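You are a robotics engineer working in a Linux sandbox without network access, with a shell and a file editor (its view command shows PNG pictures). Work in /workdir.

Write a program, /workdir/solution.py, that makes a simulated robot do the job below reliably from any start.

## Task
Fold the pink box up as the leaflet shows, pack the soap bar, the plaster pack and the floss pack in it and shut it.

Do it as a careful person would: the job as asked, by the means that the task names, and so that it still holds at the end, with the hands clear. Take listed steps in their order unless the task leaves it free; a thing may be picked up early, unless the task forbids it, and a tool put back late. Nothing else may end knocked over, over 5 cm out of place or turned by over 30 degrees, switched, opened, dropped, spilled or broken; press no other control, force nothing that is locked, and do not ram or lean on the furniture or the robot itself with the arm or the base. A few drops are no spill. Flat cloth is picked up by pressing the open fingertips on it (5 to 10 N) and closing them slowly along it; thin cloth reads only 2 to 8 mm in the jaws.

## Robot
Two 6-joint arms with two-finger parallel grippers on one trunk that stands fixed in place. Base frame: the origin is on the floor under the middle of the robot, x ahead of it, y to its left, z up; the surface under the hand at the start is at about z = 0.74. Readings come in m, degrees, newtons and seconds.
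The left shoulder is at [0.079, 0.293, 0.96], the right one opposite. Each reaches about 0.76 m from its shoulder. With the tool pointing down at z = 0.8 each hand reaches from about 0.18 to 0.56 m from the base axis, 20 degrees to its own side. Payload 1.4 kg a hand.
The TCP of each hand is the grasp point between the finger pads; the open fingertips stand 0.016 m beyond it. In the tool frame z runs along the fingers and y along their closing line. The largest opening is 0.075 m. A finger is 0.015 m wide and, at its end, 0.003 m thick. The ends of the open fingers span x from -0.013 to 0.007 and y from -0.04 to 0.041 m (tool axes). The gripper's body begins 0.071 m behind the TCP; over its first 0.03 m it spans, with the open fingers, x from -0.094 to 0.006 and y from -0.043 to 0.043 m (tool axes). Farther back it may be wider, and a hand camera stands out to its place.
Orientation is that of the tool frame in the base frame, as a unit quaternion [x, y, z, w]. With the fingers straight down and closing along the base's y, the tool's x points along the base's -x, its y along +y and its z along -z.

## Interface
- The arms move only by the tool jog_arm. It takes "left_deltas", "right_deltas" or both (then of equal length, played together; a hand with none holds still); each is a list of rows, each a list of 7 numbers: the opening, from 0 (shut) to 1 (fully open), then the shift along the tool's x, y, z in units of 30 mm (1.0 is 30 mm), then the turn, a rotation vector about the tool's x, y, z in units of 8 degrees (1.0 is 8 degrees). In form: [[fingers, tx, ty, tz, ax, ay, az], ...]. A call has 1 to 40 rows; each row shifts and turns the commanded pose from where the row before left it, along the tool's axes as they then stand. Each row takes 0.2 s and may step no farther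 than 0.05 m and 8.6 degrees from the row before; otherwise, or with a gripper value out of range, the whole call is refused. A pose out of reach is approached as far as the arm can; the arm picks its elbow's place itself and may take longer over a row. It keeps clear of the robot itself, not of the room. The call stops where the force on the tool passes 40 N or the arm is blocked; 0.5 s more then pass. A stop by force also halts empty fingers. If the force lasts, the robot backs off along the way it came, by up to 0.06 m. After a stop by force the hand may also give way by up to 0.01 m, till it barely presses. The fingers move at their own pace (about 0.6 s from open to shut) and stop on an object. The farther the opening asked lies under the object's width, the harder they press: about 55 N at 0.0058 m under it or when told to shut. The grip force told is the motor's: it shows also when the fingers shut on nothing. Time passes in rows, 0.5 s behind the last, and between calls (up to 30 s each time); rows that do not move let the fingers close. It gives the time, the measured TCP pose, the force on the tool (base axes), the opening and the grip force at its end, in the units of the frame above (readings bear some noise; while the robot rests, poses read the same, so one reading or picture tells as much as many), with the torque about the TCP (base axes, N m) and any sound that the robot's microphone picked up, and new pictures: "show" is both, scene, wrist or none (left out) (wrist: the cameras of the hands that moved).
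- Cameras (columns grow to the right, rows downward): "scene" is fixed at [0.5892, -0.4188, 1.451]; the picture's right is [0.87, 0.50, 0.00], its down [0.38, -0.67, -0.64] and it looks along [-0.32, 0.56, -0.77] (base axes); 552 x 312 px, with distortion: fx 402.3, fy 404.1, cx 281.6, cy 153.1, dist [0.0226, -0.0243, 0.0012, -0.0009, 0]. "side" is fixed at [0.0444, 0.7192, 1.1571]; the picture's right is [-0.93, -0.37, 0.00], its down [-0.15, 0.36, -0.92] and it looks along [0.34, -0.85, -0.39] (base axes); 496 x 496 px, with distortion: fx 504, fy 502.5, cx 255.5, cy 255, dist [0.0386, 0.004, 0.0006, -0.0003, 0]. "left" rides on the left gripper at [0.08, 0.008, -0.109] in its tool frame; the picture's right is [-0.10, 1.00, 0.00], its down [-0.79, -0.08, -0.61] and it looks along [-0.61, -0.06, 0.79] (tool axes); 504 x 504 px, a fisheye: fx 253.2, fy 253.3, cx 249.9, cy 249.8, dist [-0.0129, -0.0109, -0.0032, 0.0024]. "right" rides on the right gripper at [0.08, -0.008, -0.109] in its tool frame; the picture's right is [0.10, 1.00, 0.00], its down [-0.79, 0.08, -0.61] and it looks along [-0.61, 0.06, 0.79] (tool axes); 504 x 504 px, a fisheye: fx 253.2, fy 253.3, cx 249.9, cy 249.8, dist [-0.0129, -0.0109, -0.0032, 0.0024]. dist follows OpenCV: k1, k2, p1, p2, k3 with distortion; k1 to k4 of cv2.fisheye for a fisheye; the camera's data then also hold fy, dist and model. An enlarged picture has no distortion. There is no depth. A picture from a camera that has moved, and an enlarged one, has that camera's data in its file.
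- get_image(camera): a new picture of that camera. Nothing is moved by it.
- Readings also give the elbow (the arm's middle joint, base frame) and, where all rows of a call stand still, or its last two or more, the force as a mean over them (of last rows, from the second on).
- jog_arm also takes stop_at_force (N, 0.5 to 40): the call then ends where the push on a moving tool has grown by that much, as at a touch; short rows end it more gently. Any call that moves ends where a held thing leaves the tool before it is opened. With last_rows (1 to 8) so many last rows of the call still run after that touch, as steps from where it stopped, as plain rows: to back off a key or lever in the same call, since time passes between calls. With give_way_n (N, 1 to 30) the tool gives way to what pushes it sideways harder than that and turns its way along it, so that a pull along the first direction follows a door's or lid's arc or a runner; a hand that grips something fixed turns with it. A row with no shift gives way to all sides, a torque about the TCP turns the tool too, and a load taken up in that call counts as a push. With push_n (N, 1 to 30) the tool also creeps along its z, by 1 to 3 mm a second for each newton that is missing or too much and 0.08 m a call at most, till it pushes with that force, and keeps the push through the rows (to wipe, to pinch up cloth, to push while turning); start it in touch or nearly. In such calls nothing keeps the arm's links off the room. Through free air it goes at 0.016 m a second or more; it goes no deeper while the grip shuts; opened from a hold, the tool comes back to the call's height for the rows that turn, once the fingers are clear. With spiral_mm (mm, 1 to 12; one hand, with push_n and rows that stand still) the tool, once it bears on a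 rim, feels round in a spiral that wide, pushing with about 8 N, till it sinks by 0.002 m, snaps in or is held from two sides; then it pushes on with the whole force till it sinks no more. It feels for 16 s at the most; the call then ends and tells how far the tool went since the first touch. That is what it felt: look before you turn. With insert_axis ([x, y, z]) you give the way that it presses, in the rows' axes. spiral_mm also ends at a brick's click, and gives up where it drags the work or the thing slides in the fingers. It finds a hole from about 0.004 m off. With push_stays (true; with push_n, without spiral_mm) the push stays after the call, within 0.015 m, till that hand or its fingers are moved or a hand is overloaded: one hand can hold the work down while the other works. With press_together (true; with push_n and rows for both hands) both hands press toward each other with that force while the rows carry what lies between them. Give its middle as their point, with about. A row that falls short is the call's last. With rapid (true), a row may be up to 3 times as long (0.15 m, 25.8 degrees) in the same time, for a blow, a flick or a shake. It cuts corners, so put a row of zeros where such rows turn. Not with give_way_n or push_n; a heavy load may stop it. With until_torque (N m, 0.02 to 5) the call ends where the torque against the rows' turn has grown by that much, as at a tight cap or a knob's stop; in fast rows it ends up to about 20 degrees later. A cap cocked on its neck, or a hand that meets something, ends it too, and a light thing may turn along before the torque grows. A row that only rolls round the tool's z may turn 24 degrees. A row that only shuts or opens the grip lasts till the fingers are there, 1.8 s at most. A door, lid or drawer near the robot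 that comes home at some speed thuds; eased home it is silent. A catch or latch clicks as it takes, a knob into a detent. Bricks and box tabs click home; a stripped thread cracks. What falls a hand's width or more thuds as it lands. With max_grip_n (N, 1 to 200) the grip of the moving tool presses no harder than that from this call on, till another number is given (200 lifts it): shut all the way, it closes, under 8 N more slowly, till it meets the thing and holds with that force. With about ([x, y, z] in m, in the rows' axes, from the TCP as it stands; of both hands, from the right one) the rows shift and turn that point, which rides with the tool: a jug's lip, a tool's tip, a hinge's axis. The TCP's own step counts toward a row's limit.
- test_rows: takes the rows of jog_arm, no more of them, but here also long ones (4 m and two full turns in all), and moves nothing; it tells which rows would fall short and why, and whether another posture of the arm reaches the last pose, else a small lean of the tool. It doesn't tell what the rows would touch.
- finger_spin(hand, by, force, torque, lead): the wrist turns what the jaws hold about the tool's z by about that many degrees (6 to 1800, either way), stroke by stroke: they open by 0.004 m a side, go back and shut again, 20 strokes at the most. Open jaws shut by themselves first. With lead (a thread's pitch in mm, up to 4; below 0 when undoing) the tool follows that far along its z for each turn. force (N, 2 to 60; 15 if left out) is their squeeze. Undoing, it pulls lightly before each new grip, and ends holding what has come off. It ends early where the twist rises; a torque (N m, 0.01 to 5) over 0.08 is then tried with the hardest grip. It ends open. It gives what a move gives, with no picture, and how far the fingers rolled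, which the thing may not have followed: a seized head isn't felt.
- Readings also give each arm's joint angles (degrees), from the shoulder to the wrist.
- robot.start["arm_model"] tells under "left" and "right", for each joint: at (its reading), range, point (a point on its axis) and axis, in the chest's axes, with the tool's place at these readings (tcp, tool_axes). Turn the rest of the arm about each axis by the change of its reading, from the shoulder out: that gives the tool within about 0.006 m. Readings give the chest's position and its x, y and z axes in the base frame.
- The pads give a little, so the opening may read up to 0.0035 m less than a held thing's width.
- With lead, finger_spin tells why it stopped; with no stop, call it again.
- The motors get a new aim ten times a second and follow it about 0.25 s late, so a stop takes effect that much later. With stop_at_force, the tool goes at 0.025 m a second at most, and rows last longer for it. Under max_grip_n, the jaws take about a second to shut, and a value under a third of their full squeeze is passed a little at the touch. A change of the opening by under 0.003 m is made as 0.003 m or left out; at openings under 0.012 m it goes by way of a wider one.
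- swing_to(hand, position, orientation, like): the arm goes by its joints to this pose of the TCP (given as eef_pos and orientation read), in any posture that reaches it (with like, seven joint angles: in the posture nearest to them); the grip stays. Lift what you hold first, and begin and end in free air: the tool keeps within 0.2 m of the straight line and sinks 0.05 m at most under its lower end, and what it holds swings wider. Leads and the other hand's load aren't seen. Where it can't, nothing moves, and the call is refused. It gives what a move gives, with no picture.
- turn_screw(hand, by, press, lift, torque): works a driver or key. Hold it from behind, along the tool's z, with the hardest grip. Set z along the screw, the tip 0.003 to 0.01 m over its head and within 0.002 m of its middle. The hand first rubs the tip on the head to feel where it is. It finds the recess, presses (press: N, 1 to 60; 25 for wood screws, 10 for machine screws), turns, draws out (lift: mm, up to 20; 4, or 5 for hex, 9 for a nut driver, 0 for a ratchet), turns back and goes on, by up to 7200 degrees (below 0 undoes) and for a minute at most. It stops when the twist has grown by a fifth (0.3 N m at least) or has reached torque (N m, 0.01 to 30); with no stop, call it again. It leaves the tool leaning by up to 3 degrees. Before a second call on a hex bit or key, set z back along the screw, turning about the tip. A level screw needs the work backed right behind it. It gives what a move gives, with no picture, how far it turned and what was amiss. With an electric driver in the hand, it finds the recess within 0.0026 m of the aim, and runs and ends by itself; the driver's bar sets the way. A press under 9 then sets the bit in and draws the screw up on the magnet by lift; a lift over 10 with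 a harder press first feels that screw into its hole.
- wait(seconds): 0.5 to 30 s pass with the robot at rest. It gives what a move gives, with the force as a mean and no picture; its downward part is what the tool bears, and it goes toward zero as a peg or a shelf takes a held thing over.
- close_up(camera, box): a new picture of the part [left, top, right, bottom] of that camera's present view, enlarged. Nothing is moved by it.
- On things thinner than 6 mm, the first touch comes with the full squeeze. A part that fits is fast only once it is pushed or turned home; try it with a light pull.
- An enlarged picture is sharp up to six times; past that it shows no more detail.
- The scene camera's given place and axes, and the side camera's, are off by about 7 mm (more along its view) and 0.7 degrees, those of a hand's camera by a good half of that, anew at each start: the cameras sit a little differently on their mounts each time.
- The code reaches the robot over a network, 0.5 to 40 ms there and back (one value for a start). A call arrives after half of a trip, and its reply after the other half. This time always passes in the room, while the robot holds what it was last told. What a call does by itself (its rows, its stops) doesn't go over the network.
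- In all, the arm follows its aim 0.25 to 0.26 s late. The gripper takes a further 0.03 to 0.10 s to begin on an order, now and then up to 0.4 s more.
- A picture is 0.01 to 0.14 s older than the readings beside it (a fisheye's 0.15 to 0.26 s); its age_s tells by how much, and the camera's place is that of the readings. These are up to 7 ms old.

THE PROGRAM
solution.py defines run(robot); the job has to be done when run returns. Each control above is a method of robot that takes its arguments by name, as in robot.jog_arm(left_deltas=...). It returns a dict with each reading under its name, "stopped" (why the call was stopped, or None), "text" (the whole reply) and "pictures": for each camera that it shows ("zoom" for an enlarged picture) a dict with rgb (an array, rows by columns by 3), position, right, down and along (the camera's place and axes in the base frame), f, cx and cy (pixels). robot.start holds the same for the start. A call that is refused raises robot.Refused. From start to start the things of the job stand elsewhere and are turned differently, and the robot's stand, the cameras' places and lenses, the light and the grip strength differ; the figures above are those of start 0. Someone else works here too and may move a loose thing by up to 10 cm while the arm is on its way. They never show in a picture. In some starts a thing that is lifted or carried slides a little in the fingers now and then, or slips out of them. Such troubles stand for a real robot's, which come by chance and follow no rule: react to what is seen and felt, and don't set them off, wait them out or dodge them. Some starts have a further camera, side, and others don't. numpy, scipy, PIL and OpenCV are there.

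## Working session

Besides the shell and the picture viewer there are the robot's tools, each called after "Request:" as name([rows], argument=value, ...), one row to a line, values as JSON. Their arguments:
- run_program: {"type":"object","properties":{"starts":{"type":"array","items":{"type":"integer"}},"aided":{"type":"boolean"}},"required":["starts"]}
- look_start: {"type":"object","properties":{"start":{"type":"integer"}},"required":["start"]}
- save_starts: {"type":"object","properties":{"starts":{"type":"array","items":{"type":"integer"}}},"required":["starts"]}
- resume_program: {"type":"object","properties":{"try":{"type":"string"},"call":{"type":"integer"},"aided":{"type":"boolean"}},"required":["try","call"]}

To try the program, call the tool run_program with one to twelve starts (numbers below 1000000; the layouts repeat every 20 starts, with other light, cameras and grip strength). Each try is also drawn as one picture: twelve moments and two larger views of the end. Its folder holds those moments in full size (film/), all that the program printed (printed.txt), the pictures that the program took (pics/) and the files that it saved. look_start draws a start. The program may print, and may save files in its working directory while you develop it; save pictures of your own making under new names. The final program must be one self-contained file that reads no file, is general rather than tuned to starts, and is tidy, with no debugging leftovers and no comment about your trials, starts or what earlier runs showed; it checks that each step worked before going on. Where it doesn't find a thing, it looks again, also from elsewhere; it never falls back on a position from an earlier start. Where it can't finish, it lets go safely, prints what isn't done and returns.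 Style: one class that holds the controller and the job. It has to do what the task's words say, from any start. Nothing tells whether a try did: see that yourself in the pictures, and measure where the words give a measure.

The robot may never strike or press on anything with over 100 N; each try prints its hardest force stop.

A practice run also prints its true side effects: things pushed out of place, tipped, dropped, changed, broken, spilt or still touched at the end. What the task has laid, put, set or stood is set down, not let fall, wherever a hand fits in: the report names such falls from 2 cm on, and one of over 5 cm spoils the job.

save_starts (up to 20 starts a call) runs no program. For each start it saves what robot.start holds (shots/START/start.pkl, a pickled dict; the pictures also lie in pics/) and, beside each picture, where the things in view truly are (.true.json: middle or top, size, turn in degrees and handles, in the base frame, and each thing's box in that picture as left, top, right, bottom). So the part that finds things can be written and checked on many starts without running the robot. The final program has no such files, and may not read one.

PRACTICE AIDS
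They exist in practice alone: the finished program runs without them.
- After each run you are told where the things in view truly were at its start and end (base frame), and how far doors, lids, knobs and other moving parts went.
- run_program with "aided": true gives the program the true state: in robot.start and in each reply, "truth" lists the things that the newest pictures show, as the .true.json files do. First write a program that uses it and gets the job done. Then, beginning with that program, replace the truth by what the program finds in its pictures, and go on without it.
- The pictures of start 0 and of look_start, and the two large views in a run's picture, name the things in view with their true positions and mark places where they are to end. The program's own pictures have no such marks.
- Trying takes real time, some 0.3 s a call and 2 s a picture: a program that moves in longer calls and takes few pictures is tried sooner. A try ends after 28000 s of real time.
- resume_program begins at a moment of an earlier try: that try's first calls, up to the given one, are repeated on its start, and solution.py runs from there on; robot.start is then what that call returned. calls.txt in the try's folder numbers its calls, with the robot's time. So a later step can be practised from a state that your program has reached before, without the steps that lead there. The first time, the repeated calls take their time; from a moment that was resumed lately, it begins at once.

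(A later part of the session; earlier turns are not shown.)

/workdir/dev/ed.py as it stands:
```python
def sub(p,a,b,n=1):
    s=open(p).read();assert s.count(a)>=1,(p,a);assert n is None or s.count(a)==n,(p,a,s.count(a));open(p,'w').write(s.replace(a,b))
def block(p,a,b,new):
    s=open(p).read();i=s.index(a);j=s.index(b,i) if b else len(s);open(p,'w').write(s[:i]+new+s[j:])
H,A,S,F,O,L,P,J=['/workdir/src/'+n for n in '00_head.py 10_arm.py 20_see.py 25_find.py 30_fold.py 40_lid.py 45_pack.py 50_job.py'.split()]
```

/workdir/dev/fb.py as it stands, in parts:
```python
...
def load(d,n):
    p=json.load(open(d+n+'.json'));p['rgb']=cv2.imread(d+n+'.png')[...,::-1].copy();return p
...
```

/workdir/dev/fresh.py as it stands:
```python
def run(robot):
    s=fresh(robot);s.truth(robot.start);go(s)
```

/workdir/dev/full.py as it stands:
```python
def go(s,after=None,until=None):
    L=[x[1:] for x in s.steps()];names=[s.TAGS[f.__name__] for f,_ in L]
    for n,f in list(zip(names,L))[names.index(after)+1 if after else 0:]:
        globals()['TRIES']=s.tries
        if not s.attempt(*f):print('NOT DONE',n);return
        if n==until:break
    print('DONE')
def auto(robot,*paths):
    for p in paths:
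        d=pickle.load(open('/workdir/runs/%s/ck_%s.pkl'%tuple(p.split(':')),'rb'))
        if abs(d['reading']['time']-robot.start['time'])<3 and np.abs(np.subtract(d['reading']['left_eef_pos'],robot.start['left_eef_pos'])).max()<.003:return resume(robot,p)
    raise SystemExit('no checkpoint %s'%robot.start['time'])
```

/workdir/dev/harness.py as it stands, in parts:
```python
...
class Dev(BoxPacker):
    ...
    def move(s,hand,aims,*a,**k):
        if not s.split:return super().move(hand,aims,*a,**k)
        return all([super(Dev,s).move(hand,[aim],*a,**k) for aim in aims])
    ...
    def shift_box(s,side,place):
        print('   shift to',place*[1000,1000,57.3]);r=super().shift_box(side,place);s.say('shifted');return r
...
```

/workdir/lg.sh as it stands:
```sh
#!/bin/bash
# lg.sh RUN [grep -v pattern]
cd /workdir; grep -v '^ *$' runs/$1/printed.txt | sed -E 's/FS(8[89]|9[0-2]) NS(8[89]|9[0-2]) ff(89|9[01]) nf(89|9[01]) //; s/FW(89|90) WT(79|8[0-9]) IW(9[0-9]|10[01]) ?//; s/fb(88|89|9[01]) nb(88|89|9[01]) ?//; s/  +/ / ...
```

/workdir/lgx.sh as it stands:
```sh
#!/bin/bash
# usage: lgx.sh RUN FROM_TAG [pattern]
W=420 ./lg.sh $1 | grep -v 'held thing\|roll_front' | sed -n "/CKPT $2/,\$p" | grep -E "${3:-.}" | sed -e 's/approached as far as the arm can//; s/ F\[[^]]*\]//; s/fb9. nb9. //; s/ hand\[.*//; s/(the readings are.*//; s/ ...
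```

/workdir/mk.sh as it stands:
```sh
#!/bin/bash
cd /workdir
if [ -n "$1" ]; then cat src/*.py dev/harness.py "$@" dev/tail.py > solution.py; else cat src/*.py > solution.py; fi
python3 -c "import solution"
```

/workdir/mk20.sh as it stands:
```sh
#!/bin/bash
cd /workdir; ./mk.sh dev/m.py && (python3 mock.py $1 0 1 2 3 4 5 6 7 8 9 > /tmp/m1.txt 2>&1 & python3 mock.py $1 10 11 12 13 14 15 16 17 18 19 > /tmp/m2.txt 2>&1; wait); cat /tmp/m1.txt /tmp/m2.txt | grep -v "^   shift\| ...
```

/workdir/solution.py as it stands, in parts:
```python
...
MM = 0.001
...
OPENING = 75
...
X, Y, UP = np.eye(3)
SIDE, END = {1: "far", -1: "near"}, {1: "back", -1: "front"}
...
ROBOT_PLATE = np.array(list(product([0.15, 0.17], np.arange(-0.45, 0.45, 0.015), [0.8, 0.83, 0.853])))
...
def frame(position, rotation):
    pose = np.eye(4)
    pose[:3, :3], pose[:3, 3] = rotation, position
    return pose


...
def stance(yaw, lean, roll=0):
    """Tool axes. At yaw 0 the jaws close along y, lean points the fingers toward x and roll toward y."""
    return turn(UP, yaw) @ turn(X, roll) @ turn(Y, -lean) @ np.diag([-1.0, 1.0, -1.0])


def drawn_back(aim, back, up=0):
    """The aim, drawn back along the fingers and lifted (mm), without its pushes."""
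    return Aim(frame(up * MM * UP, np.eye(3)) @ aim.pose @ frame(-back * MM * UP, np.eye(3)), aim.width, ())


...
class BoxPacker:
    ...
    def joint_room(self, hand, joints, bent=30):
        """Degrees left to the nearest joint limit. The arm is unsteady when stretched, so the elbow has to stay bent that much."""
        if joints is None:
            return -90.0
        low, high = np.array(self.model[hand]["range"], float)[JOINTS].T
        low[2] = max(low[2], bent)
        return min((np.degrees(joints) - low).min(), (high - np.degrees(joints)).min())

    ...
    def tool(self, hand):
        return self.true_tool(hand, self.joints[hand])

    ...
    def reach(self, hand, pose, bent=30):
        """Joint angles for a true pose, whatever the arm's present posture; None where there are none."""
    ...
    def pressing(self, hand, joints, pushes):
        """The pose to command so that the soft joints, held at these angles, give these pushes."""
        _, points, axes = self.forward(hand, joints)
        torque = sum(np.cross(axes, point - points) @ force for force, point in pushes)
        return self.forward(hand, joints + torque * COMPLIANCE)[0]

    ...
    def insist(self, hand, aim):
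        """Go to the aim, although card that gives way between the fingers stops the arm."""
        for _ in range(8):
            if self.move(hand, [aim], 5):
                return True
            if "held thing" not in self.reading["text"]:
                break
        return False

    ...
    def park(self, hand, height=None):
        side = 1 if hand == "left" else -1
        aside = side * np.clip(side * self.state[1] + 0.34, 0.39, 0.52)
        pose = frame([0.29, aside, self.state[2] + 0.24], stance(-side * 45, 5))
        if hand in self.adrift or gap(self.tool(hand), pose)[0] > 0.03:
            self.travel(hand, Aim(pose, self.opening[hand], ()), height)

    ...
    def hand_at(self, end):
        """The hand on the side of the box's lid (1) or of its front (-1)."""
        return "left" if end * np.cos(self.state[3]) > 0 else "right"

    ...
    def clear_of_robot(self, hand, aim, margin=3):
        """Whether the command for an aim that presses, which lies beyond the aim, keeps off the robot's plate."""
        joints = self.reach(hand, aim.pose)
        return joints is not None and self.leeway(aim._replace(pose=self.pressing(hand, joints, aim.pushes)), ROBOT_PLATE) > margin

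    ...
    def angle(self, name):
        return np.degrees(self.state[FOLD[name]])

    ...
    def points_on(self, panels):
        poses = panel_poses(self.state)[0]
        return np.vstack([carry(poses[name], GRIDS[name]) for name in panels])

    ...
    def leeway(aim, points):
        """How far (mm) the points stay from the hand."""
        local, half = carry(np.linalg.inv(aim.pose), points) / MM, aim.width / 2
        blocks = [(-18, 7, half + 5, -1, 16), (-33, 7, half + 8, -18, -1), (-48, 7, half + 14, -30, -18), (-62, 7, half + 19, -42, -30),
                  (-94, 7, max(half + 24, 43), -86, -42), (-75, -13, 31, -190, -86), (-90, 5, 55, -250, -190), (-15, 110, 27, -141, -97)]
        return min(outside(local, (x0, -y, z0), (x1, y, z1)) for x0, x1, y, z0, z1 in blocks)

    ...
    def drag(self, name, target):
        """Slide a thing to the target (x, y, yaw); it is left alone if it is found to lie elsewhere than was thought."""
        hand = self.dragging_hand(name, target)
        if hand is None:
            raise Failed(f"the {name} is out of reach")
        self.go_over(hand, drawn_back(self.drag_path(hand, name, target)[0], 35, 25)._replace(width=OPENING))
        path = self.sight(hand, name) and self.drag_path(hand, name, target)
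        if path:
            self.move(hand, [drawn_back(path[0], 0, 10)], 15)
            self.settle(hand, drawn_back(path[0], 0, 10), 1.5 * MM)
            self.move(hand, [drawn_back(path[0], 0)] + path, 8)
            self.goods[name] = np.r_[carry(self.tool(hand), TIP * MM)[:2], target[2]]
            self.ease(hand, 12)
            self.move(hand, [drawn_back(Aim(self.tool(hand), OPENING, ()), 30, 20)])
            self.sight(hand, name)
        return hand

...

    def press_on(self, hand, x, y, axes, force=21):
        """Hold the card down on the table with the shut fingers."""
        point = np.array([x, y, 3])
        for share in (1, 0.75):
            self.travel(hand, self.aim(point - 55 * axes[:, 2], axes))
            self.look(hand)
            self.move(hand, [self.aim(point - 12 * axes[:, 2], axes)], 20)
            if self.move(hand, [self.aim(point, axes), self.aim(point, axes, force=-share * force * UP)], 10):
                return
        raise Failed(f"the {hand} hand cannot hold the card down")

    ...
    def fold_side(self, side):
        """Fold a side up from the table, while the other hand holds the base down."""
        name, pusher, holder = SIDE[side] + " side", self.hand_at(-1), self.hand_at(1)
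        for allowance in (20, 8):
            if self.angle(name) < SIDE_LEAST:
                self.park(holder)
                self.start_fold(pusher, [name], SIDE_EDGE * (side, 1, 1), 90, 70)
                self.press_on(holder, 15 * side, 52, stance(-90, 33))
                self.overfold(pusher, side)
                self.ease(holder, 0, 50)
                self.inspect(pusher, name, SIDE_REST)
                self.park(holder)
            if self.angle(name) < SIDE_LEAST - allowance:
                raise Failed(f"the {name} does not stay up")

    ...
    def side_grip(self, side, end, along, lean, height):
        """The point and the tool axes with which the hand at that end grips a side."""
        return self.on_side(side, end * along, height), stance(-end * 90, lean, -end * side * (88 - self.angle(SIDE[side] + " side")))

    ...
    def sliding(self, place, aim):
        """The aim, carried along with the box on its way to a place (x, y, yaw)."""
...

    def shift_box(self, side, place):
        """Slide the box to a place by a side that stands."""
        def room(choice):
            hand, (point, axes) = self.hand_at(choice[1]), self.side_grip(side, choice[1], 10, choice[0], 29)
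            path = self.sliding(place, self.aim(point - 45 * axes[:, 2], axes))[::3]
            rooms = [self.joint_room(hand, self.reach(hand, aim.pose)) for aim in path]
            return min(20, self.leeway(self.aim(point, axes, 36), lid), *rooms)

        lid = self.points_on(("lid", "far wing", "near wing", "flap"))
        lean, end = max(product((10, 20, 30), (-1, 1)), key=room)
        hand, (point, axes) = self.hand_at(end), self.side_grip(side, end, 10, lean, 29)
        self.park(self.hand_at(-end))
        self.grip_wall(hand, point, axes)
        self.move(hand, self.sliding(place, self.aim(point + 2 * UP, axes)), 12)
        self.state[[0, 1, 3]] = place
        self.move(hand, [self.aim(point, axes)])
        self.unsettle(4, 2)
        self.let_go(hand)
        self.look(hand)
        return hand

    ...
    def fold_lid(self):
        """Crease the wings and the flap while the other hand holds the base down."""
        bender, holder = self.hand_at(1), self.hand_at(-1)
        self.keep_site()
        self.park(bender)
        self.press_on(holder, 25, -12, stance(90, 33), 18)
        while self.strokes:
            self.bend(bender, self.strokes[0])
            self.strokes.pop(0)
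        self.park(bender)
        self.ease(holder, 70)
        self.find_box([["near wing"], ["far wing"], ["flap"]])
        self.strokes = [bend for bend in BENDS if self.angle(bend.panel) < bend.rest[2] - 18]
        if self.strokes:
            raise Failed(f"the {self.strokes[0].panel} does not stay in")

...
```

```bash
cd /workdir && C=170 ./lgx.sh 089_start160 lid | head -48; echo; C=170 ./lgx.sh 089_start164 ears | sed -n '1,/CKPT front/p' | head -40
```

```text
1214.4 #774 CKPT lid: box(338 -38 1.0) BW37 LID4 fw92 nw91 FL62
 look #777 left hover: m[38] err[6.3 7.5 0. ] 0.6 nb-6
 sight #777 hover False sc0.92 soap(512 185 -86) true(509 175 750 92)
 look #780 left hover: m[35] err[5.6 7.3 0. ] 0.6 nb-6
 sight #780 hover True sc0.91 soap(511 186 -88) true(509 175 750 92)
 look #788 left put_in: m[12] err[6.3 6.2 0. ] 0.9 nb-6
 look #797 left put_in: m[19] err[6.7 6.8 0. ] 1.0 nb-6
 sight #797 put_in True sc0.93 soap(342 8 2) true(333 3 753 -178)
 look #801 right hover: m[9] err[7.6 7.3 0. ] 1.0 nb-6
 sight #801 hover True sc0.86 plas(511 -2 -91) true(505 -13 749 -90)
 drag plaster pack to [496. -2. -91.]
 look #804 right pack_good: m[1] err[7.7 7.4 0. ] 0.9 nb-6
 sight #804 pack_good True sc0.88 plas(511 -3 -90) true(505 -13 749 -90)
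 look #813 right pack_good: m[1] err[7.7 7.4 0. ] 1.0 nb-6
 sight #813 pack_good True sc0.90 plas(511 -4 -90) true(504 -13 749 -90)
 drag plaster pack to [496.4 -3.5 -90. ]
 look #816 right pack_good: m[1] err[7.7 7.4 0. ] 0.9 nb-6
 sight #816 pack_good True sc0.83 plas(514 -3 -96) true(504 -13 749 -90)
 look #825 right pack_good: m[1] err[7.7 7.5 0. ] 0.9 nb-6
 sight #825 pack_good True sc0.87 plas(510 -3 -90) true(503 -13 749 -89)
 drag plaster pack to [495.1 -3. -90. ]
 look #828 right pack_good: m[1] err[7.6 7.5 0. ] 0.9 nb-6
 sight #828 pack_good True sc0.86 plas(510 -2 -84) true(503 -13 749 -89)
 look #835 right pack_good: m[7] err[7.7 7.5 0. ] 0.9 nb-6
 sight #835 pack_good True sc0.90 plas(510 -3 -84) true(502 -14 749 -89)
 drag plaster pack to [495.3 -3.1 -84. ]
 look #838 right pack_good: m[1] err[7.7 7.5 0. ] 0.9 nb-6
 sight #838 pack_good True sc0.88 plas(510 -2 -84) true(502 -14 749 -89)
 look #844 right pack_good: m[1] err[7.7 7.5 0. ] 0.9 nb-6
 sight #844 pack_good True sc0.89 plas(509 -3 -88) true(502 -14 749 -89)
 drag plaster pack to [494.1 -3.4 -88. ]
 look #847 right pack_good: m[1] err[7.7 7.5 0. ] 0.9 nb-6
 sight #847 pack_good True sc0.88 plas(509 -3 -87) true(502 -14 749 -89)
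 look #853 right pack_good: m[1] err[7.7 7.6 0. ] 0.9 nb-6
 sight #853 pack_good True sc0.89 plas(509 -3 -85) true(501 -14 749 -89)
 drag plaster pack to [493.7 -3.4 -85. ]
 look #856 right pack_good: m[1] err[7.7 7.6 0. ] 0.9 nb-6
 sight #856 pack_good True sc0.87 plas(509 -2 -84) true(501 -14 749 -89)
 look #865 right pack_good: m[1] err[7.7 7.6 0. ] 0.9 nb-6
 sight #865 pack_good True sc0.89 plas(509 -4 -90) true(501 -14 749 -89)
 drag plaster pack to [493.8 -3.9 -90. ]
 look #868 right pack_good: m[1] err[7.7 7.6 0. ] 0.9 nb-6
 sight #868 pack_good True sc0.87 plas(509 -3 -84) true(501 -14 749 -89)
 look #875 right pack_good: m[8] err[7.7 7.6 0. ] 0.9 nb-6
 sight #875 pack_good True sc0.90 plas(509 -4 -86) true(501 -14 749 -89)
 drag plaster pack to [493.5 -3.6 -86. ]
 look #878 right pack_good: m[1] err[7.7 7.7 0. ] 0.9 nb-6
 sight #878 pack_good True sc0.87 plas(509 -3 -84) true(501 -14 749 -89)

602.6 #375 CKPT ears: box(395 -31 -1.0) FS79 NS80 ff94 nf96 fb97 nb94
 look #378 right pinch_lift: m[12] err[2.7 5.1 0. ] 0.1 fb-3
 look #396 right start_fold: m[12] err[5.6 4.3 0. ] -0.0 fb-4 WT+5 IW-4
 look #399 right pinch_lift: m[10] err[5.1 4.5 0. ] 0.1 fb-3 WT+4 IW-4
 look #415 right start_fold: m[12] err[5.5 4.7 0. ] 0.1 fb-4 WT+8 IW-9
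 look #418 left grip_wall: m[30] err[3.3 5.1 0. ] 0.9 fb-3 WT+8 IW-9
 look #441 right hook_inner_wall: m[21] err[1.3 3.9 0. ] 0.4 fb-3
756.2 #479 MISHAP Failed [fold_front, lock_front]: box(409 -30 1.0) FS79 NS81 ff88 nf88 FW52 WT26 IW74
Mishap: the inner walls tabs do not click into the base.
 find_box #501 err[2.2 4.6 0. ] 0.6 ff+6 nf+8 FW+6 WT-9 IW+3
 shift to [395. -30. 0.]
790.6 #501 MISHAP Failed [fold_front, make_room, shift_box, shift_box, grip_wall, travel]: box(409 -30 1.0) FS79 NS81 ff88 nf88 FW52 WT26 IW74
Mishap: the right arm cannot reach [0.514, -0.04, 0.824].
 find_box #519 err[1.5 4.4 0. ] 0.6 ff+6 nf+8 FW+8 WT-10
 shift to [395. -30. 0.]
817.8 #519 MISHAP Failed [fold_front, make_room, shift_box, shift_box, grip_wall, travel]: box(409 -30 1.0) FS79 NS81 ff88 nf88 FW52 WT26 IW74
Mishap: the right arm cannot reach [0.513, -0.04, 0.824].
 find_box #537 err[1.6 4.4 0. ] 0.6 ff+6 nf+8 FW+5 WT-8 IW+3
 shift to [395. -30. 0.]
 look #540 right grip_wall: m[5] err[2.5 5.5 0. ] 0.6 ff+6 nf+8 WT-7 IW+5
 look #552 right make_room: m[4] err[0.7 3.9 0. ] 1.5 ff+6 nf+8 WT-6 IW+4
863.0 #552 shifted: box(393 -34 -1.0) FS80 NS80 ff88 nf88 FW52 WT25 IW74
 look #556 left grip_wall: m[24] err[1.1 4. 0. ] 1.3 ff+6 nf+8 WT-5 IW+4
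915.0 #589 insist: R[-60. -78.4 20.8] box(400 -31 0.0) heard: click, click
 look #597 right lock_front: m[1] err[1. 3.2 0. ] 1.0
925.0 #597 CKPT front: box(400 -26 0.0) 
```

```bash
cd /workdir && C=170 ./lgx.sh 089_start160 lid | sed -n '52,80p'; cat dev/jl.py; python3 dev/jl.py 089_start160 800 815 | cut -c1-220
```

```text
 look #887 right pack_good: m[1] err[7.7 7.7 0. ] 0.9 nb-6
 sight #887 pack_good True sc0.84 plas(507 -4 -92) true(500 -14 749 -89)
 look #896 right pack_good: m[0] err[7.7 7.7 0. ] 0.9 nb-6
 sight #896 pack_good True sc0.85 plas(509 -3 -93) true(499 -14 749 -88)
1419.9 #896 MISHAP Failed [pack, pack_good]: box(338 -39 1.0) BW37 LID4 fw92 nw91 FL62
Mishap: the plaster pack cannot be packed.
 find_box #914 err[8.1 7. 0. ] 0.9 nb-5 BW+2 LID-3
 look #917 left hover: m[20] err[9.4 6.8 0. ] 0.8 nb-5 BW+2 LID-2
 sight #917 hover True sc0.88 plas(508 -4 -90) true(499 -14 749 -88)
 look #926 left put_in: m[31] err[8.9 6.7 0. ] 1.0 nb-5
 look #934 left put_in: m[13] err[8.9 6.9 0. ] 1.0 nb-5
 sight #934 put_in True sc0.91 plas(316 -58 3) true(305 -65 752 2)
 look #938 right hover: m[3] err[8.9 6.2 0. ] 0.9 nb-5
 sight #938 hover True sc0.97 flos(510 -107 70) true(500 -121 749 -112)
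 look #946 right put_in: m[56, 62] err[8.6 6.4 0. ] 1.0 nb-5
 look #953 right put_in: m[50, 54] err[8.6 6.3 0. ] 1.0 nb-5
 sight #953 put_in True sc0.63 flos(385 -59 2) true(376 -67 752 -179)
soap(342 8 2) true(333 3 753 -178) plas(316 -58 3) true(305 -64 752 2 t0) flos(385 -59 2) true(376 -67 752 -179 t0)
1505.0 #953 CKPT packed: box(338 -39 1.0) BW37 LID4 fw92 nw91 FL62
 look #956 right hold_ridge: m[18] err[8.5 5.2 0. ] 1.1 nb-5
 look #994 right shut: m[11] err[9.2 5.2 0. ] 1.5 nb-5 BW+50 LID-2
soap(342 8 2) true(333 2 753 -178) plas(316 -58 3) true(305 -65 752 2 t0) flos(385 -59 2) true(376 -68 752 -179 t0)
1575.9 #995 CKPT end: box(338 -39 1.0) BW37 LID94 fw92 nw91 FL85
DONE
import pickle,sys,numpy as np
np.set_printoptions(precision=1,suppress=True)
f=open('runs/%s/jogs.pkl'%sys.argv[1],'rb');a,b=int(sys.argv[2]),int(sys.argv[3])
while True:
    try:d=pickle.load(f)
    except EOFError:break
    r=d['reading']
    if a<=d['n']<=b:print(d['n'],d['who'],*['%s %s w%.1f F%s g%.0f'%(h[0],np.array(r[h+'_eef_pos'])*1000,r[h+'_width']*1000,np.round(r[h+'_force']),r[h+'_grip_force']) for h in d['steps']],r.get('heard',''),r['stopped'] or '')
802 go_over r [491.4 -32.4 825.1] w75.0 F[-4. -2. -0.] g0  
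805 pack_good r [505.7 -24.3 783.3] w32.0 F[-1. -1.  0.] g0  
806 pack_good r [507.8 -22.2 782.4] w32.0 F[-0. -1.  0.] g0  
807 pack_good r [506.1 -23.4 779.7] w32.0 F[ 0.  0. -1.] g0  
808 pack_good r [505.8 -23.8 779.4] w32.0 F[0. 0. 0.] g0  
809 pack_good r [501.5 -22.3 772.7] w32.0 F[3. 1. 6.] g0  
810 pack_good r [502.9 -23.1 781.7] w32.0 F[2. 1. 0.] g0  
811 pack_good r [494.5 -29.6 825.8] w74.7 F[ 3.  2. -1.] g0  
814 go_over r [499.5 -28.8 831.2] w74.7 F[ 1. -0.  1.] g0  
```

```bash
cd /workdir && W=260 ./lg.sh 089_start164 | sed -n '/#441/,/#479 MISHAP/p' | cut -c1-200 | head -20; python3 dev/jl.py 089_start164 456 479 | cut -c1-150; echo; python3 dev/jl.py 089_start164 570 597 | cut -c1-150
```

```text
 look #441 right hook_inner_wall: m[21] err[1.3 3.9 0. ] 0.4 fb-3 hand[0.2 0.1 -0.1]
737.1 #466 let_go: L[-82.6 68.4 56.2] w36.1 g0 F[0 2 1] box(402 -32 -1.0 t0) FS87 NS87 ff90 nf90 fb97 nb93 FW90 WT41 IW124 stopped in row 4 (right hand): the held thing left the tool; the commanded po
740.5 #468 insist: R[-58.1 -76.1 31.2] w15.1 g4 F[0 0 0] box(403 -31 -1.0 t2) fb97 nb92 FW90 WT46 IW122 BW1 stopped in row 7 (right hand): the held thing left the tool; the commanded pose is now the m
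742.2 #469 insist: R[-56.6 -76.1 29.8] w15.1 g3 F[1 1 0] box(403 -31 -1.0 t2) fb97 nb92 FW90 WT46 IW122 stopped in row 5 (right hand): the held thing left the tool; the commanded pose is now the measu
744.3 #470 insist: R[-56.7 -76.2 30. ] w15.1 g3 F[0 0 1] box(404 -31 -1.0 t2) fb97 nb92 FW90 WT47 IW122 stopped in row 7 (right hand): the held thing left the tool; the commanded pose is now the measu
745.6 #471 insist: R[-56.3 -75.9 28.6] w15.1 g3 F[0 0 0] box(404 -31 -1.0 t2) fb97 nb92 FW90 WT47 IW122 stopped in row 3 (right hand): the held thing left the tool; the commanded pose is now the measu
746.9 #472 insist: R[-55.8 -75.9 28.4] w15.1 g4 F[-1 0 0] box(404 -31 -1.0 t2) fb97 nb92 FW90 WT46 IW122 stopped in row 3 (right hand): the held thing left the tool; the commanded pose is now the meas
748.4 #473 insist: R[-55.1 -75.6 28.2] w15.1 g4 F[1 -1 0] box(405 -30 -1.0 t1) fb97 nb92 FW90 WT46 IW122 stopped in row 3 (right hand): the held thing left the tool; the commanded pose is now the meas
750.5 #474 insist: R[-54.4 -75.5 27.9] w15.1 g3 F[-1 -1 0] box(406 -30 -1.0 t1) fb97 nb92 FW90 WT46 IW122 stopped in row 7 (right hand): the held thing left the tool; the commanded pose is now the mea
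751.8 #475 insist: R[-54.2 -75.1 26.8] w15.1 g3 F[0 0 0] box(406 -30 -1.0 t1) fb97 nb92 FW90 WT46 IW122 stopped in row 3 (right hand): the held thing left the tool; the commanded pose is now the measu
756.2 #479 MISHAP Failed ['fold_front', 'lock_front']: box(409 -30 1.0 t0) FS79 NS81 ff88 nf88 fb96 nb92 FW52 WT26 IW74
456 roll_front r [344.6 -99.  801.9] w41.7 F[-1. -3. 10.] g0  
457 roll_front r [344.9 -98.4 793.4] w36.7 F[-1.  1.  7.] g2  
458 roll_front r [ 345.5 -100.4  784.7] w36.1 F[ 0. -0. 15.] g10  
459 roll_front r [346.  -97.7 783.3] w31.9 F[-1. -1.  6.] g6  
460 roll_front r [347.8 -99.9 784.4] w28.3 F[-0. -2.  5.] g4  
461 roll_front r [ 349.7 -102.1  785.7] w24.9 F[-0.  0.  3.] g7  
462 roll_front r [ 351.2 -104.1  785.7] w20.7 F[2. 2. 6.] g12  
463 roll_front r [ 351.8 -106.7  785.9] w16.5 F[-1. -0.  6.] g11  
464 let_go l [314.1  15.8 783.1] w2.2 F[0. 0. 3.] g42  
465 jaws l [312.7  17.4 781.3] w36.1 F[-1.  1.  0.] g0  
466 let_go l [316.6  41.5 815.9] w36.1 F[-0.  2.  1.] g0  stopped in row 4 (right hand): the held thing left the tool; the commanded pose is now the m
467 jaws r [ 351.  -107.9  782.3] w16.0 F[ 0. -0. -1.] g7  
468 insist r [ 352.4 -107.5  788.8] w15.1 F[ 0. -0.  0.] g4  stopped in row 7 (right hand): the held thing left the tool; the commanded pose is now th
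469 insist r [ 353.7 -107.7  787.4] w15.1 F[ 1.  1. -0.] g3  stopped in row 5 (right hand): the held thing left the tool; the commanded pose is now th
470 insist r [ 353.7 -107.7  787.6] w15.1 F[ 0. -0.  1.] g3  stopped in row 7 (right hand): the held thing left the tool; the commanded pose is now th
471 insist r [ 353.6 -107.5  786.2] w15.1 F[-0. -0.  0.] g3  stopped in row 3 (right hand): the held thing left the tool; the commanded pose is now th
472 insist r [ 354.2 -107.6  786. ] w15.1 F[-1. -0. -0.] g4  stopped in row 3 (right hand): the held thing left the tool; the commanded pose is now th
473 insist r [ 354.7 -107.5  785.8] w15.1 F[ 1. -1.  0.] g4  stopped in row 3 (right hand): the held thing left the tool; the commanded pose is now th
474 insist r [ 355.2 -107.3  785.5] w15.1 F[-1. -1.  0.] g3  stopped in row 7 (right hand): the held thing left the tool; the commanded pose is now th
475 insist r [ 355.4 -106.9  784.4] w15.1 F[ 0. -0. -0.] g3  stopped in row 3 (right hand): the held thing left the tool; the commanded pose is now th
476 jaws r [ 355.2 -106.8  783.5] w18.5 F[ 1. -0.  1.] g2  
477 let_go r [ 355.2 -106.7  783.4] w18.5 F[0. 0. 1.] g2  
478 jaws r [ 354.8 -106.2  784.6] w75.0 F[-0. -0.  1.] g0  
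479 let_go r [ 378.4 -107.3  835.2] w75.0 F[ 4.  1. -1.] g0  

570 roll_front r [ 336.6 -129.6  816.9] w75.0 F[ 1. -1. -1.] g0  
571 roll_front r [ 336.6 -125.7  817.4] w75.0 F[ 1. -2. -1.] g0  
572 roll_front r [ 336.5 -120.8  817. ] w75.0 F[ 0. -2.  0.] g0  
573 roll_front r [ 336.5 -115.7  816.7] w75.0 F[ 1. -3. -1.] g0  
574 roll_front r [ 336. -113.  816.] w75.0 F[ 2. -5. -1.] g0  
575 roll_front r [ 332.8 -105.3  784.4] w41.4 F[2. 1. 1.] g0  
576 roll_front r [ 334.2 -104.3  779.2] w30.2 F[-2. -2.  3.] g1  
577 roll_front r [ 334.9 -107.8  781.9] w27.7 F[ 1. -1. -0.] g2  stopped in row 1 (right hand): the held thing left the tool; the commanded pose is no
578 roll_front r [ 336.3 -108.2  782.8] w25.2 F[0. 1. 1.] g1  stopped in row 3 (right hand): the held thing left the tool; the commanded pose is now t
579 roll_front r [ 341.2 -110.1  782.2] w18.2 F[-2. -1.  2.] g3  
580 roll_front r [ 343.9 -111.5  782.5] w15.1 F[-1. -1.  2.] g6  
581 let_go l [312.3   9.  782.4] w2.2 F[ 0. -1.  2.] g40  
582 jaws l [311.    8.9 782.5] w36.1 F[ 0. -0.  0.] g0  stopped in row 1 (right hand): the held thing left the tool; the commanded pose is now the mea
583 let_go l [313.4  33.  818. ] w36.1 F[ 0. -0.  0.] g0  
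584 jaws r [ 341.9 -111.9  784. ] w15.1 F[-1.  0. -0.] g4  
585 insist r [ 342.  -112.2  784. ] w14.6 F[-4. -1. 14.] g3  
586 jaws r [ 341.8 -112.2  783.5] w10.6 F[ 0.  0. 11.] g16  
587 insist r [ 341.7 -111.9  786.5] w10.1 F[0. 1. 0.] g7  stopped in row 2 (right hand): the held thing left the tool; the commanded pose is now the m
588 insist r [ 341.  -112.2  785.8] w9.8 F[ 0.  0. -1.] g5  stopped in row 8 (right hand): the held thing left the tool; the commanded pose is now the
589 insist r [ 339.9 -114.3  778.1] w9.8 F[-4.  1. 27.] g4 click, click 
591 insist r [ 341.1 -113.1  780.9] w9.5 F[-3.  1. 12.] g4  
592 jaws r [ 341.  -115.   781.7] w17.6 F[-2. -0. 14.] g1  
593 let_go r [ 341.2 -114.2  782.8] w17.6 F[ 0.  0. -0.] g0  
594 jaws r [ 341.6 -116.3  782.7] w75.0 F[ 0. -0.  1.] g0  
595 let_go r [ 367.2 -117.   831.4] w75.0 F[-0. -0. -1.] g0  
```

```bash
cd /workdir && C=130 ./lgx.sh 089_start160 cal | sed -n '1,/creased 1/p' | head -40; python3 dev/jl.py 089_start160 85 130 | cut -c1-120 | grep -v "let_go\|start_fold"
```

```text
100.5 #64 CKPT cal: box(306 -26 0.0) 
 look #67 right pinch_lift: m[4] err[8.2 4.2 0. ] 1.1
 look #79 right start_fold: m[2] err[9.2 4.5 0. ] 1.4
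 look #82 right pinch_lift: m[4] err[8.9 5. 0. ] 1.4
 look #96 right start_fold: m[2] err[9. 4.1 0. ] 0.9
 look #99 right pinch_lift: m[4] err[8.9 4.7 0. ] 1.0
 look #114 right start_fold: m[2] err[9. 4.4 0. ] 0.3
 look #117 right pinch_lift: m[4] err[9.2 4.9 0. ] 0.3
 look #131 right start_fold: m[2] err[9.3 5.3 0. ] 0.2
 look #134 right pinch_lift: m[4] err[9.1 5.5 0. ] 0.3
 look #148 right start_fold: m[2] err[9.2 5.3 0. ] 0.3
 look #151 right pinch_lift: m[3] err[8.8 5.8 0. ] 0.5
 look #165 right start_fold: m[2] err[9.5 5.5 0. ] 0.4
273.2 #165 MISHAP Failed [fold_sides, fold_side, fold_side, start_fold]: box(306 -25 0.0) FS6
Mishap: the far side does not come off the table.
 find_box #183 err[9.3 5.1 0. ] 0.6
 look #186 right pinch_lift: m[4] err[9.6 5.2 0. ] 0.6
 look #204 right start_fold: m[2] err[8.9 5.9 0. ] 0.9
 look #207 right pinch_lift: m[4] err[9. 6. 0.] 1.0
 look #227 right start_fold: m[2] err[8.6 4.6 0. ] 0.6
 look #232 left press_on: m[55, 56] err[8. 4.6 0. ] 0.7
 look #237 right overfold: m[2] err[8.2 4.7 0. ] 0.7
 look #252 right fold_sides: m[1] err[8.9 4. 0. ] 0.5
412.0 #253 creased 1: box(295 -24 -1.0) FS79 ff-1 fb-1
85 pinch_lift r [414.9 -83.8 758.5] w69.5 F[-4. -1. 28.] g0  
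86 jaws r [415.  -83.9 758.6] w66.9 F[-2.  1. 30.] g16  
87 pinch_lift r [410.8 -85.5 763.8] w66.0 F[-0.  1. 23.] g13  
89 pinch_lift r [396.8 -85.8 761.4] w36.3 F[-4.  3. 23.] g0  
92 jaws r [399.9 -85.  765.3] w50.6 F[1. 0. 0.] g0  
97 pinch_lift r [424.7 -82.3 774.7] w61.0 F[-3. -0.  1.] g0  
100 pinch_lift r [423.2 -81.6 768.9] w61.0 F[ 2.  1. -0.] g0  
101 pinch_lift r [421.1 -83.6 765.5] w61.0 F[-3. -1.  1.] g0  
102 pinch_lift r [421.2 -83.2 766. ] w61.0 F[-0. -1.  1.] g0  
103 pinch_lift r [418.5 -84.1 758.7] w60.5 F[-2. -0. 30.] g0  
104 jaws r [418.4 -84.4 758.6] w55.4 F[-1.  1. 29.] g19  
105 pinch_lift r [416.7 -84.9 761.7] w45.5 F[-0.  1. 22.] g21  
107 pinch_lift r [410.6 -87.3 760.8] w36.1 F[-1.  0. 20.] g0  
110 jaws r [415.7 -87.6 764.9] w50.6 F[ 1.  1. -0.] g0  
115 pinch_lift r [413.3 -87.3 774.4] w69.9 F[-2. -1.  0.] g0  
118 pinch_lift r [413.2 -87.2 767.4] w69.9 F[ 1.  0. -1.] g0  
119 pinch_lift r [413.3 -86.4 766.5] w69.9 F[-0.  0.  0.] g0  
120 pinch_lift r [413.  -85.5 765.5] w69.9 F[-1.  1.  0.] g0  
121 pinch_lift r [412.6 -83.9 765.8] w69.9 F[-0.  0.  1.] g0  
122 pinch_lift r [409.5 -85.1 758.7] w69.5 F[-3.  0. 30.] g0  
123 jaws r [409.8 -85.  758.8] w65.3 F[-3.  0. 29.] g14  
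124 pinch_lift r [402.7 -86.2 762.6] w51.7 F[-4.  2. 25.] g0  
127 jaws r [397.5 -86.2 763.6] w50.4 F[-0.  1.  0.] g0  
```

```bash
cd /workdir && cat > dev/q1.py <<'EOF'
import pickle, numpy as np, sys
sys.path.insert(0,'/workdir')
from solution import *
for n in (160,161,162,163,165,166,167):
    d=pickle.load(open('/workdir/runs/089_start%d/ck_cal.pkl'%n,'rb'))
    s=object.__new__(BoxPacker);s.__dict__.update(d);h=s.hand_at(1)
    o=[]
    for t in (0,10,20,30):
        aim=s.aim((15,52,3),stance(-90-t,33),OPENING,force=-21*UP);j=s.reach(h,aim.pose)
        o.append((round(s.leeway(aim,ROBOT_PLATE)),None if j is None else round(s.leeway(aim._replace(pose=s.pressing(h,j,aim.pushes)),ROBOT_PLATE)),round(s.joint_room(h,j))))
    print(n,np.round(s.state[[0,1,3]]*[1000,1000,57.3]),o)
print('shift rooms')
for n,ck,place in ((164,'ears',None),(164,'back',None),(173,'back',None),(168,'back',None),(160,'back',None)):
    d=pickle.load(open('/workdir/runs/089_start%d/ck_%s.pkl'%(n,ck),'rb'))
    s=object.__new__(BoxPacker);s.__dict__.update(d);place=s.site
    lid=s.points_on(("lid", "far wing", "near wing", "flap"))
    for dx in (0,0.014,0.04):
        s.state=d['state'].copy();s.state[0]+=dx;lid=s.points_on(("lid", "far wing", "near wing", "flap"))
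        def room(side,lean,end):
            hand,(point,axes)=s.hand_at(end),s.side_grip(side,end,10,lean,29)
            path=s.sliding(place,s.aim(point-45*axes[:,2],axes))[::3]
            return round(min(20,s.leeway(s.aim(point,axes,36),lid),*[s.joint_room(hand,s.reach(hand,a.pose)) for a in path])),round(s.leeway(s.aim(point,axes,75),ROBOT_PLATE))
        print(n,ck,np.round(s.state[[0,1,3]]*[1000,1000,57.3]),[[room(sd,l,e)[0] for l,e in product((10,20,30),(-1,1))] for sd in (1,-1)],room(-1,20,-1)[1])
EOF
python3 dev/q1.py
```

```text
160 [314. -23.   1.] [(93, 38, 49), (76, 41, 53), (63, 36, 51), (55, 34, 38)]
161 [295.  33. 161.] [(34, 2, 40), (46, 12, 42), (59, 25, 46), (43, 22, 49)]
162 [ 307. -179.    5.] [(73, 33, 67), (74, 51, 63), (59, 47, 59), (49, 43, 53)]
163 [289.  53.  -8.] [(64, 34, 42), (50, 30, 42), (43, 28, 30), (42, 28, 18)]
165 [323. -13.   7.] [(80, 40, 47), (92, 56, 50), (74, 47, 55), (60, 42, 43)]
166 [283.  82.  23.] [(13, -12, 20), (29, -6, 23), (40, 5, 27), (35, 15, 31)]
167 [280.  29.  17.] [(26, -15, 27), (36, -9, 29), (42, 1, 33), (33, 6, 37)]
shift rooms
164 ears [397. -27.  -1.] [[-90, -90, -90, -90, 19, -90], [20, 20, 20, 20, 20, 20]] 57
164 ears [411. -27.  -1.] [[-90, -90, -90, -90, 9, -90], [20, 20, 20, 20, 20, 20]] 71
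164 ears [437. -27.  -1.] [[-90, -90, -90, -90, -90, -90], [20, 20, 20, 20, 20, 20]] 96
164 back [412. -49.  12.] [[18, -90, 20, 8, 20, -12], [20, 20, 20, 8, 20, -12]] 69
164 back [426. -49.  12.] [[8, -90, 20, 8, 20, -12], [20, 20, 20, 8, 20, -12]] 83
164 back [452. -49.  12.] [[-90, -90, -90, -90, 8, -12], [20, 20, 20, 8, 20, -12]] 102
173 back [424. -47.  14.] [[7, -90, 18, 8, 20, -12], [20, 20, 20, 8, 20, -12]] 78
173 back [438. -47.  14.] [[-90, -90, 7, 7, 16, -12], [20, 20, 20, 8, 20, -12]] 90
173 back [464. -47.  14.] [[-90, -90, -90, -90, -90, -12], [20, 20, 20, 8, 20, -12]] 109
168 back [357. -50.   6.] [[20, 20, 20, 8, 20, -12], [20, 20, 20, 8, 20, -12]] 32
168 back [371. -50.   6.] [[20, 15, 20, 8, 20, -12], [20, 20, 20, 8, 20, -12]] 44
168 back [397. -50.   6.] [[20, -90, 20, 8, 20, -12], [20, 20, 20, 8, 20, -12]] 67
160 back [343. -36.   3.] [[20, 20, 20, 6, 20, -14], [20, 20, 20, 6, 20, -14]] 22
160 back [357. -36.   3.] [[20, 20, 20, 6, 20, -14], [20, 20, 20, 6, 20, -14]] 35
160 back [383. -36.   3.] [[20, 11, 20, 6, 20, -14], [20, 20, 20, 6, 20, -14]] 59
```

```bash
cd /workdir && python3 - <<'EOF'
exec(open('dev/ed.py').read())
sub(F,'''            self.move(hand, [drawn_back(path[0], 0)] + path, 8)
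''','''            if self.move(hand, [drawn_back(path[0], 0)] + path, 8):
                lag = np.clip((path[-1].pose - self.tool(hand))[:3, 3] * (1, 1, 0), -12 * MM, 12 * MM)
                with suppress(Failed):
                    self.move(hand, [path[-1]._replace(pose=frame(lag, np.eye(3)) @ path[-1].pose)], 8)
''')
block(O,'    def shift_box(self, side, place):','        self.park(self.hand_at(-end))','''    def shift_box(self, side, place):
        """Slide the box to a place by a side that stands; by the opposite one if that stands too and is much easier to reach."""
        def room(choice):
            wall, lean, end = choice
            hand, (point, axes) = self.hand_at(end), self.side_grip(wall, end, 10, lean, 29)
            path = self.sliding(place, self.aim(point - 45 * axes[:, 2], axes))[::3]
            rooms = [self.joint_room(hand, self.reach(hand, aim.pose)) for aim in path]
            return min(20, self.leeway(self.aim(point, axes, 36), lid), *rooms) - 8 * (wall != side)

        lid = self.points_on(("lid", "far wing", "near wing", "flap"))
        walls = [side] + [-side] * int(self.angle(SIDE[-side] + " side") > 60)
        wall, lean, end = max(product(walls, (10, 20, 30), (-1, 1)), key=room)
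        hand, (point, axes) = self.hand_at(end), self.side_grip(wall, end, 10, lean, 29)
''')
block(O,'    def press_on(self','        for share in (1, 0.75):','''    def press_on(self, end, x, y, force=21):
        """Hold the card down on the table with the shut fingers of the hand at that end, turned so that it keeps off the robot."""
        hand, point = self.hand_at(end), np.array([x, y, 3])
        for axes in [stance(-end * yaw, 33) for yaw in (90, 100, 110)]:
            if self.clear_of_robot(hand, self.aim(point, axes, OPENING, force=-force * UP), 0):
                break
''')
sub(O,'self.press_on(holder, 15 * side, 52, stance(-90, 33))','self.press_on(1, 15 * side, 52)')
sub(L,'self.press_on(holder, 25, -12, stance(90, 33), 18)','self.press_on(-1, 25, -12, 18)')
sub(A,'''        for _ in range(8):
            if self.move(hand, [aim], 5):''','''        for _ in range(12):
            if self.move(hand, [aim], 5):''')
EOF
grep -n "press_on" src/*.py dev/harness.py | cut -c1-140
cat > dev/q1.py <<'EOF'
import pickle, numpy as np, sys
sys.path.insert(0,'/workdir')
from solution import *
def lw(s,end,x,y,f):
    h=s.hand_at(end);o=[]
    for t in (0,10,20):
        aim=s.aim((x,y,3),stance(-end*(90+t),33),OPENING,force=-f*UP);j=s.reach(h,aim.pose)
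        o.append(None if j is None else round(s.leeway(aim._replace(pose=s.pressing(h,j,aim.pushes)),ROBOT_PLATE)))
    return o
for n in (160,161,162,163,164,165,166,167,168,173):
    L=[]
    for ck,a in (('sides',(1,-15,52,21)),('back',(-1,25,-12,18))):
        d=pickle.load(open('/workdir/runs/089_start%d/ck_%s.pkl'%(n,ck),'rb'))
        s=object.__new__(BoxPacker);s.__dict__.update(d);L.append(lw(s,*a))
    print(n,L)
EOF
./mk.sh dev/full.py dev/fresh.py; python3 dev/q1.py
```

```text
src/30_fold.py:19:    def press_on(self, end, x, y, force=21):
src/30_fold.py:131:                self.press_on(1, 15 * side, 52)
src/40_lid.py:78:        self.press_on(-1, 25, -12, 18)
160 [[46, 53, 44], [96, 81, 71]]
161 [[56, 71, 61], [87, 77, 72]]
162 [[63, 76, 66], [89, 74, 66]]
163 [[48, 58, 48], [90, 75, 67]]
164 [[76, 67, 58], [151, 133, 123]]
165 [[67, 67, 59], [114, 97, 88]]
166 [[50, 69, 63], [88, 73, 64]]
167 [[41, 55, 47], [103, 87, 76]]
168 [[64, 60, 52], [117, 98, 89]]
173 [[86, 83, 75], [137, 128, 124]]
```

```bash
cd /workdir && ./mk20.sh - 2>&1 | tail -21 | sed -e "s/{'hh.*mock/ mock/" | cut -c1-170; rm -rf src_090; cp -r src src_090; ./mk.sh; python3 dev/unused.py; grep -c "pickle\|truth" solution.py
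```

```text
0 D so(506 173 87) S 1(355 -30 4) S 1(340 -35 3) mock time 572
1 D fl(504 -157 -81) S 1(355 45 176) S 1(340 65 176) mock time 588
2 D fl(505 -121 -79) S 1(365 -30 0) S 1(345 -50 4) mock time 584
3 D pl(494 -45 -83) D fl(495 -157 -116) S 1(350 -30 2) S 1(340 -50 3) mock time 586
4 D [ (440 -30 0) S -1(375 -30 0) S 1(395 -30 0) S 1(410 -50 13) D pl(541 60 -70) D fl(571 -140 -108) D so(577 144 -66) mock time 637
5 S 1(365 -30 0) S 1(360 -50 6) mock time 562
6 D fl(499 -120 -66) S 1(355 -45 6) S 1(340 -50 2) mock time 578
7 D fl(491 -178 -124) S 1(350 0 4) S 1(340 -30 2) mock time 573
8 D fl(576 -118 55) S -1(365 -30 0) S 1(360 -50 6) D pl(544 36 -73) D so(555 198 -83) mock time 601
9 S -1(365 -30 0) S 1(360 -50 6) D fl(547 -34 -113) D pl(551 64 -76) D so(572 194 -78) mock time 602
10 D [ (355 -30 2) S 1(360 -50 6) D pl(531 -100 -90) D so(504 44 -102) mock time 586
11 D [ (440 -30 0) S -1(375 -30 0) S 1(395 -30 0) S 1(410 -50 13) D pl(586 -80 -130) D so(590 125 -55) mock time 619
12 S 1(355 -30 4) D pl(503 58 -95) S 1(340 -50 2) mock time 569
13 D [ (440 -30 0) S -1(375 -30 0) S 1(395 -30 0) S 1(410 -50 13) D fl(588 -139 -119) D so(545 18 -141)MOCK: limit w left [544.4 36.2 833.8] [ 25.5 70.6 27. 70.1 67. -60.
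14 S 1(355 -30 0) S 1(340 -65 4) mock time 564
15 S -1(375 -30 0) S 1(395 -30 0) S 1(410 -50 13) D pl(580 -111 -117) D so(559 71 -72) D fl(547 -261 -77) mock time 620
16 D fl(501 -211 -110) D [ (355 -30 2) S 1(360 -50 6) D pl(526 -90 -88) D so(507 71 -108) mock time 597
17 D fl(491 -231 -68) S 1(365 -15 4) S 1(350 -50 5) mock time 571
18 S 1(365 -30 0) S 1(360 -50 6) D pl(526 4 -79) mock time 575
19 S 1(355 -45 6) mock time 550
unused var match score
unused var match score
unused def run
unused def __init__
0
```

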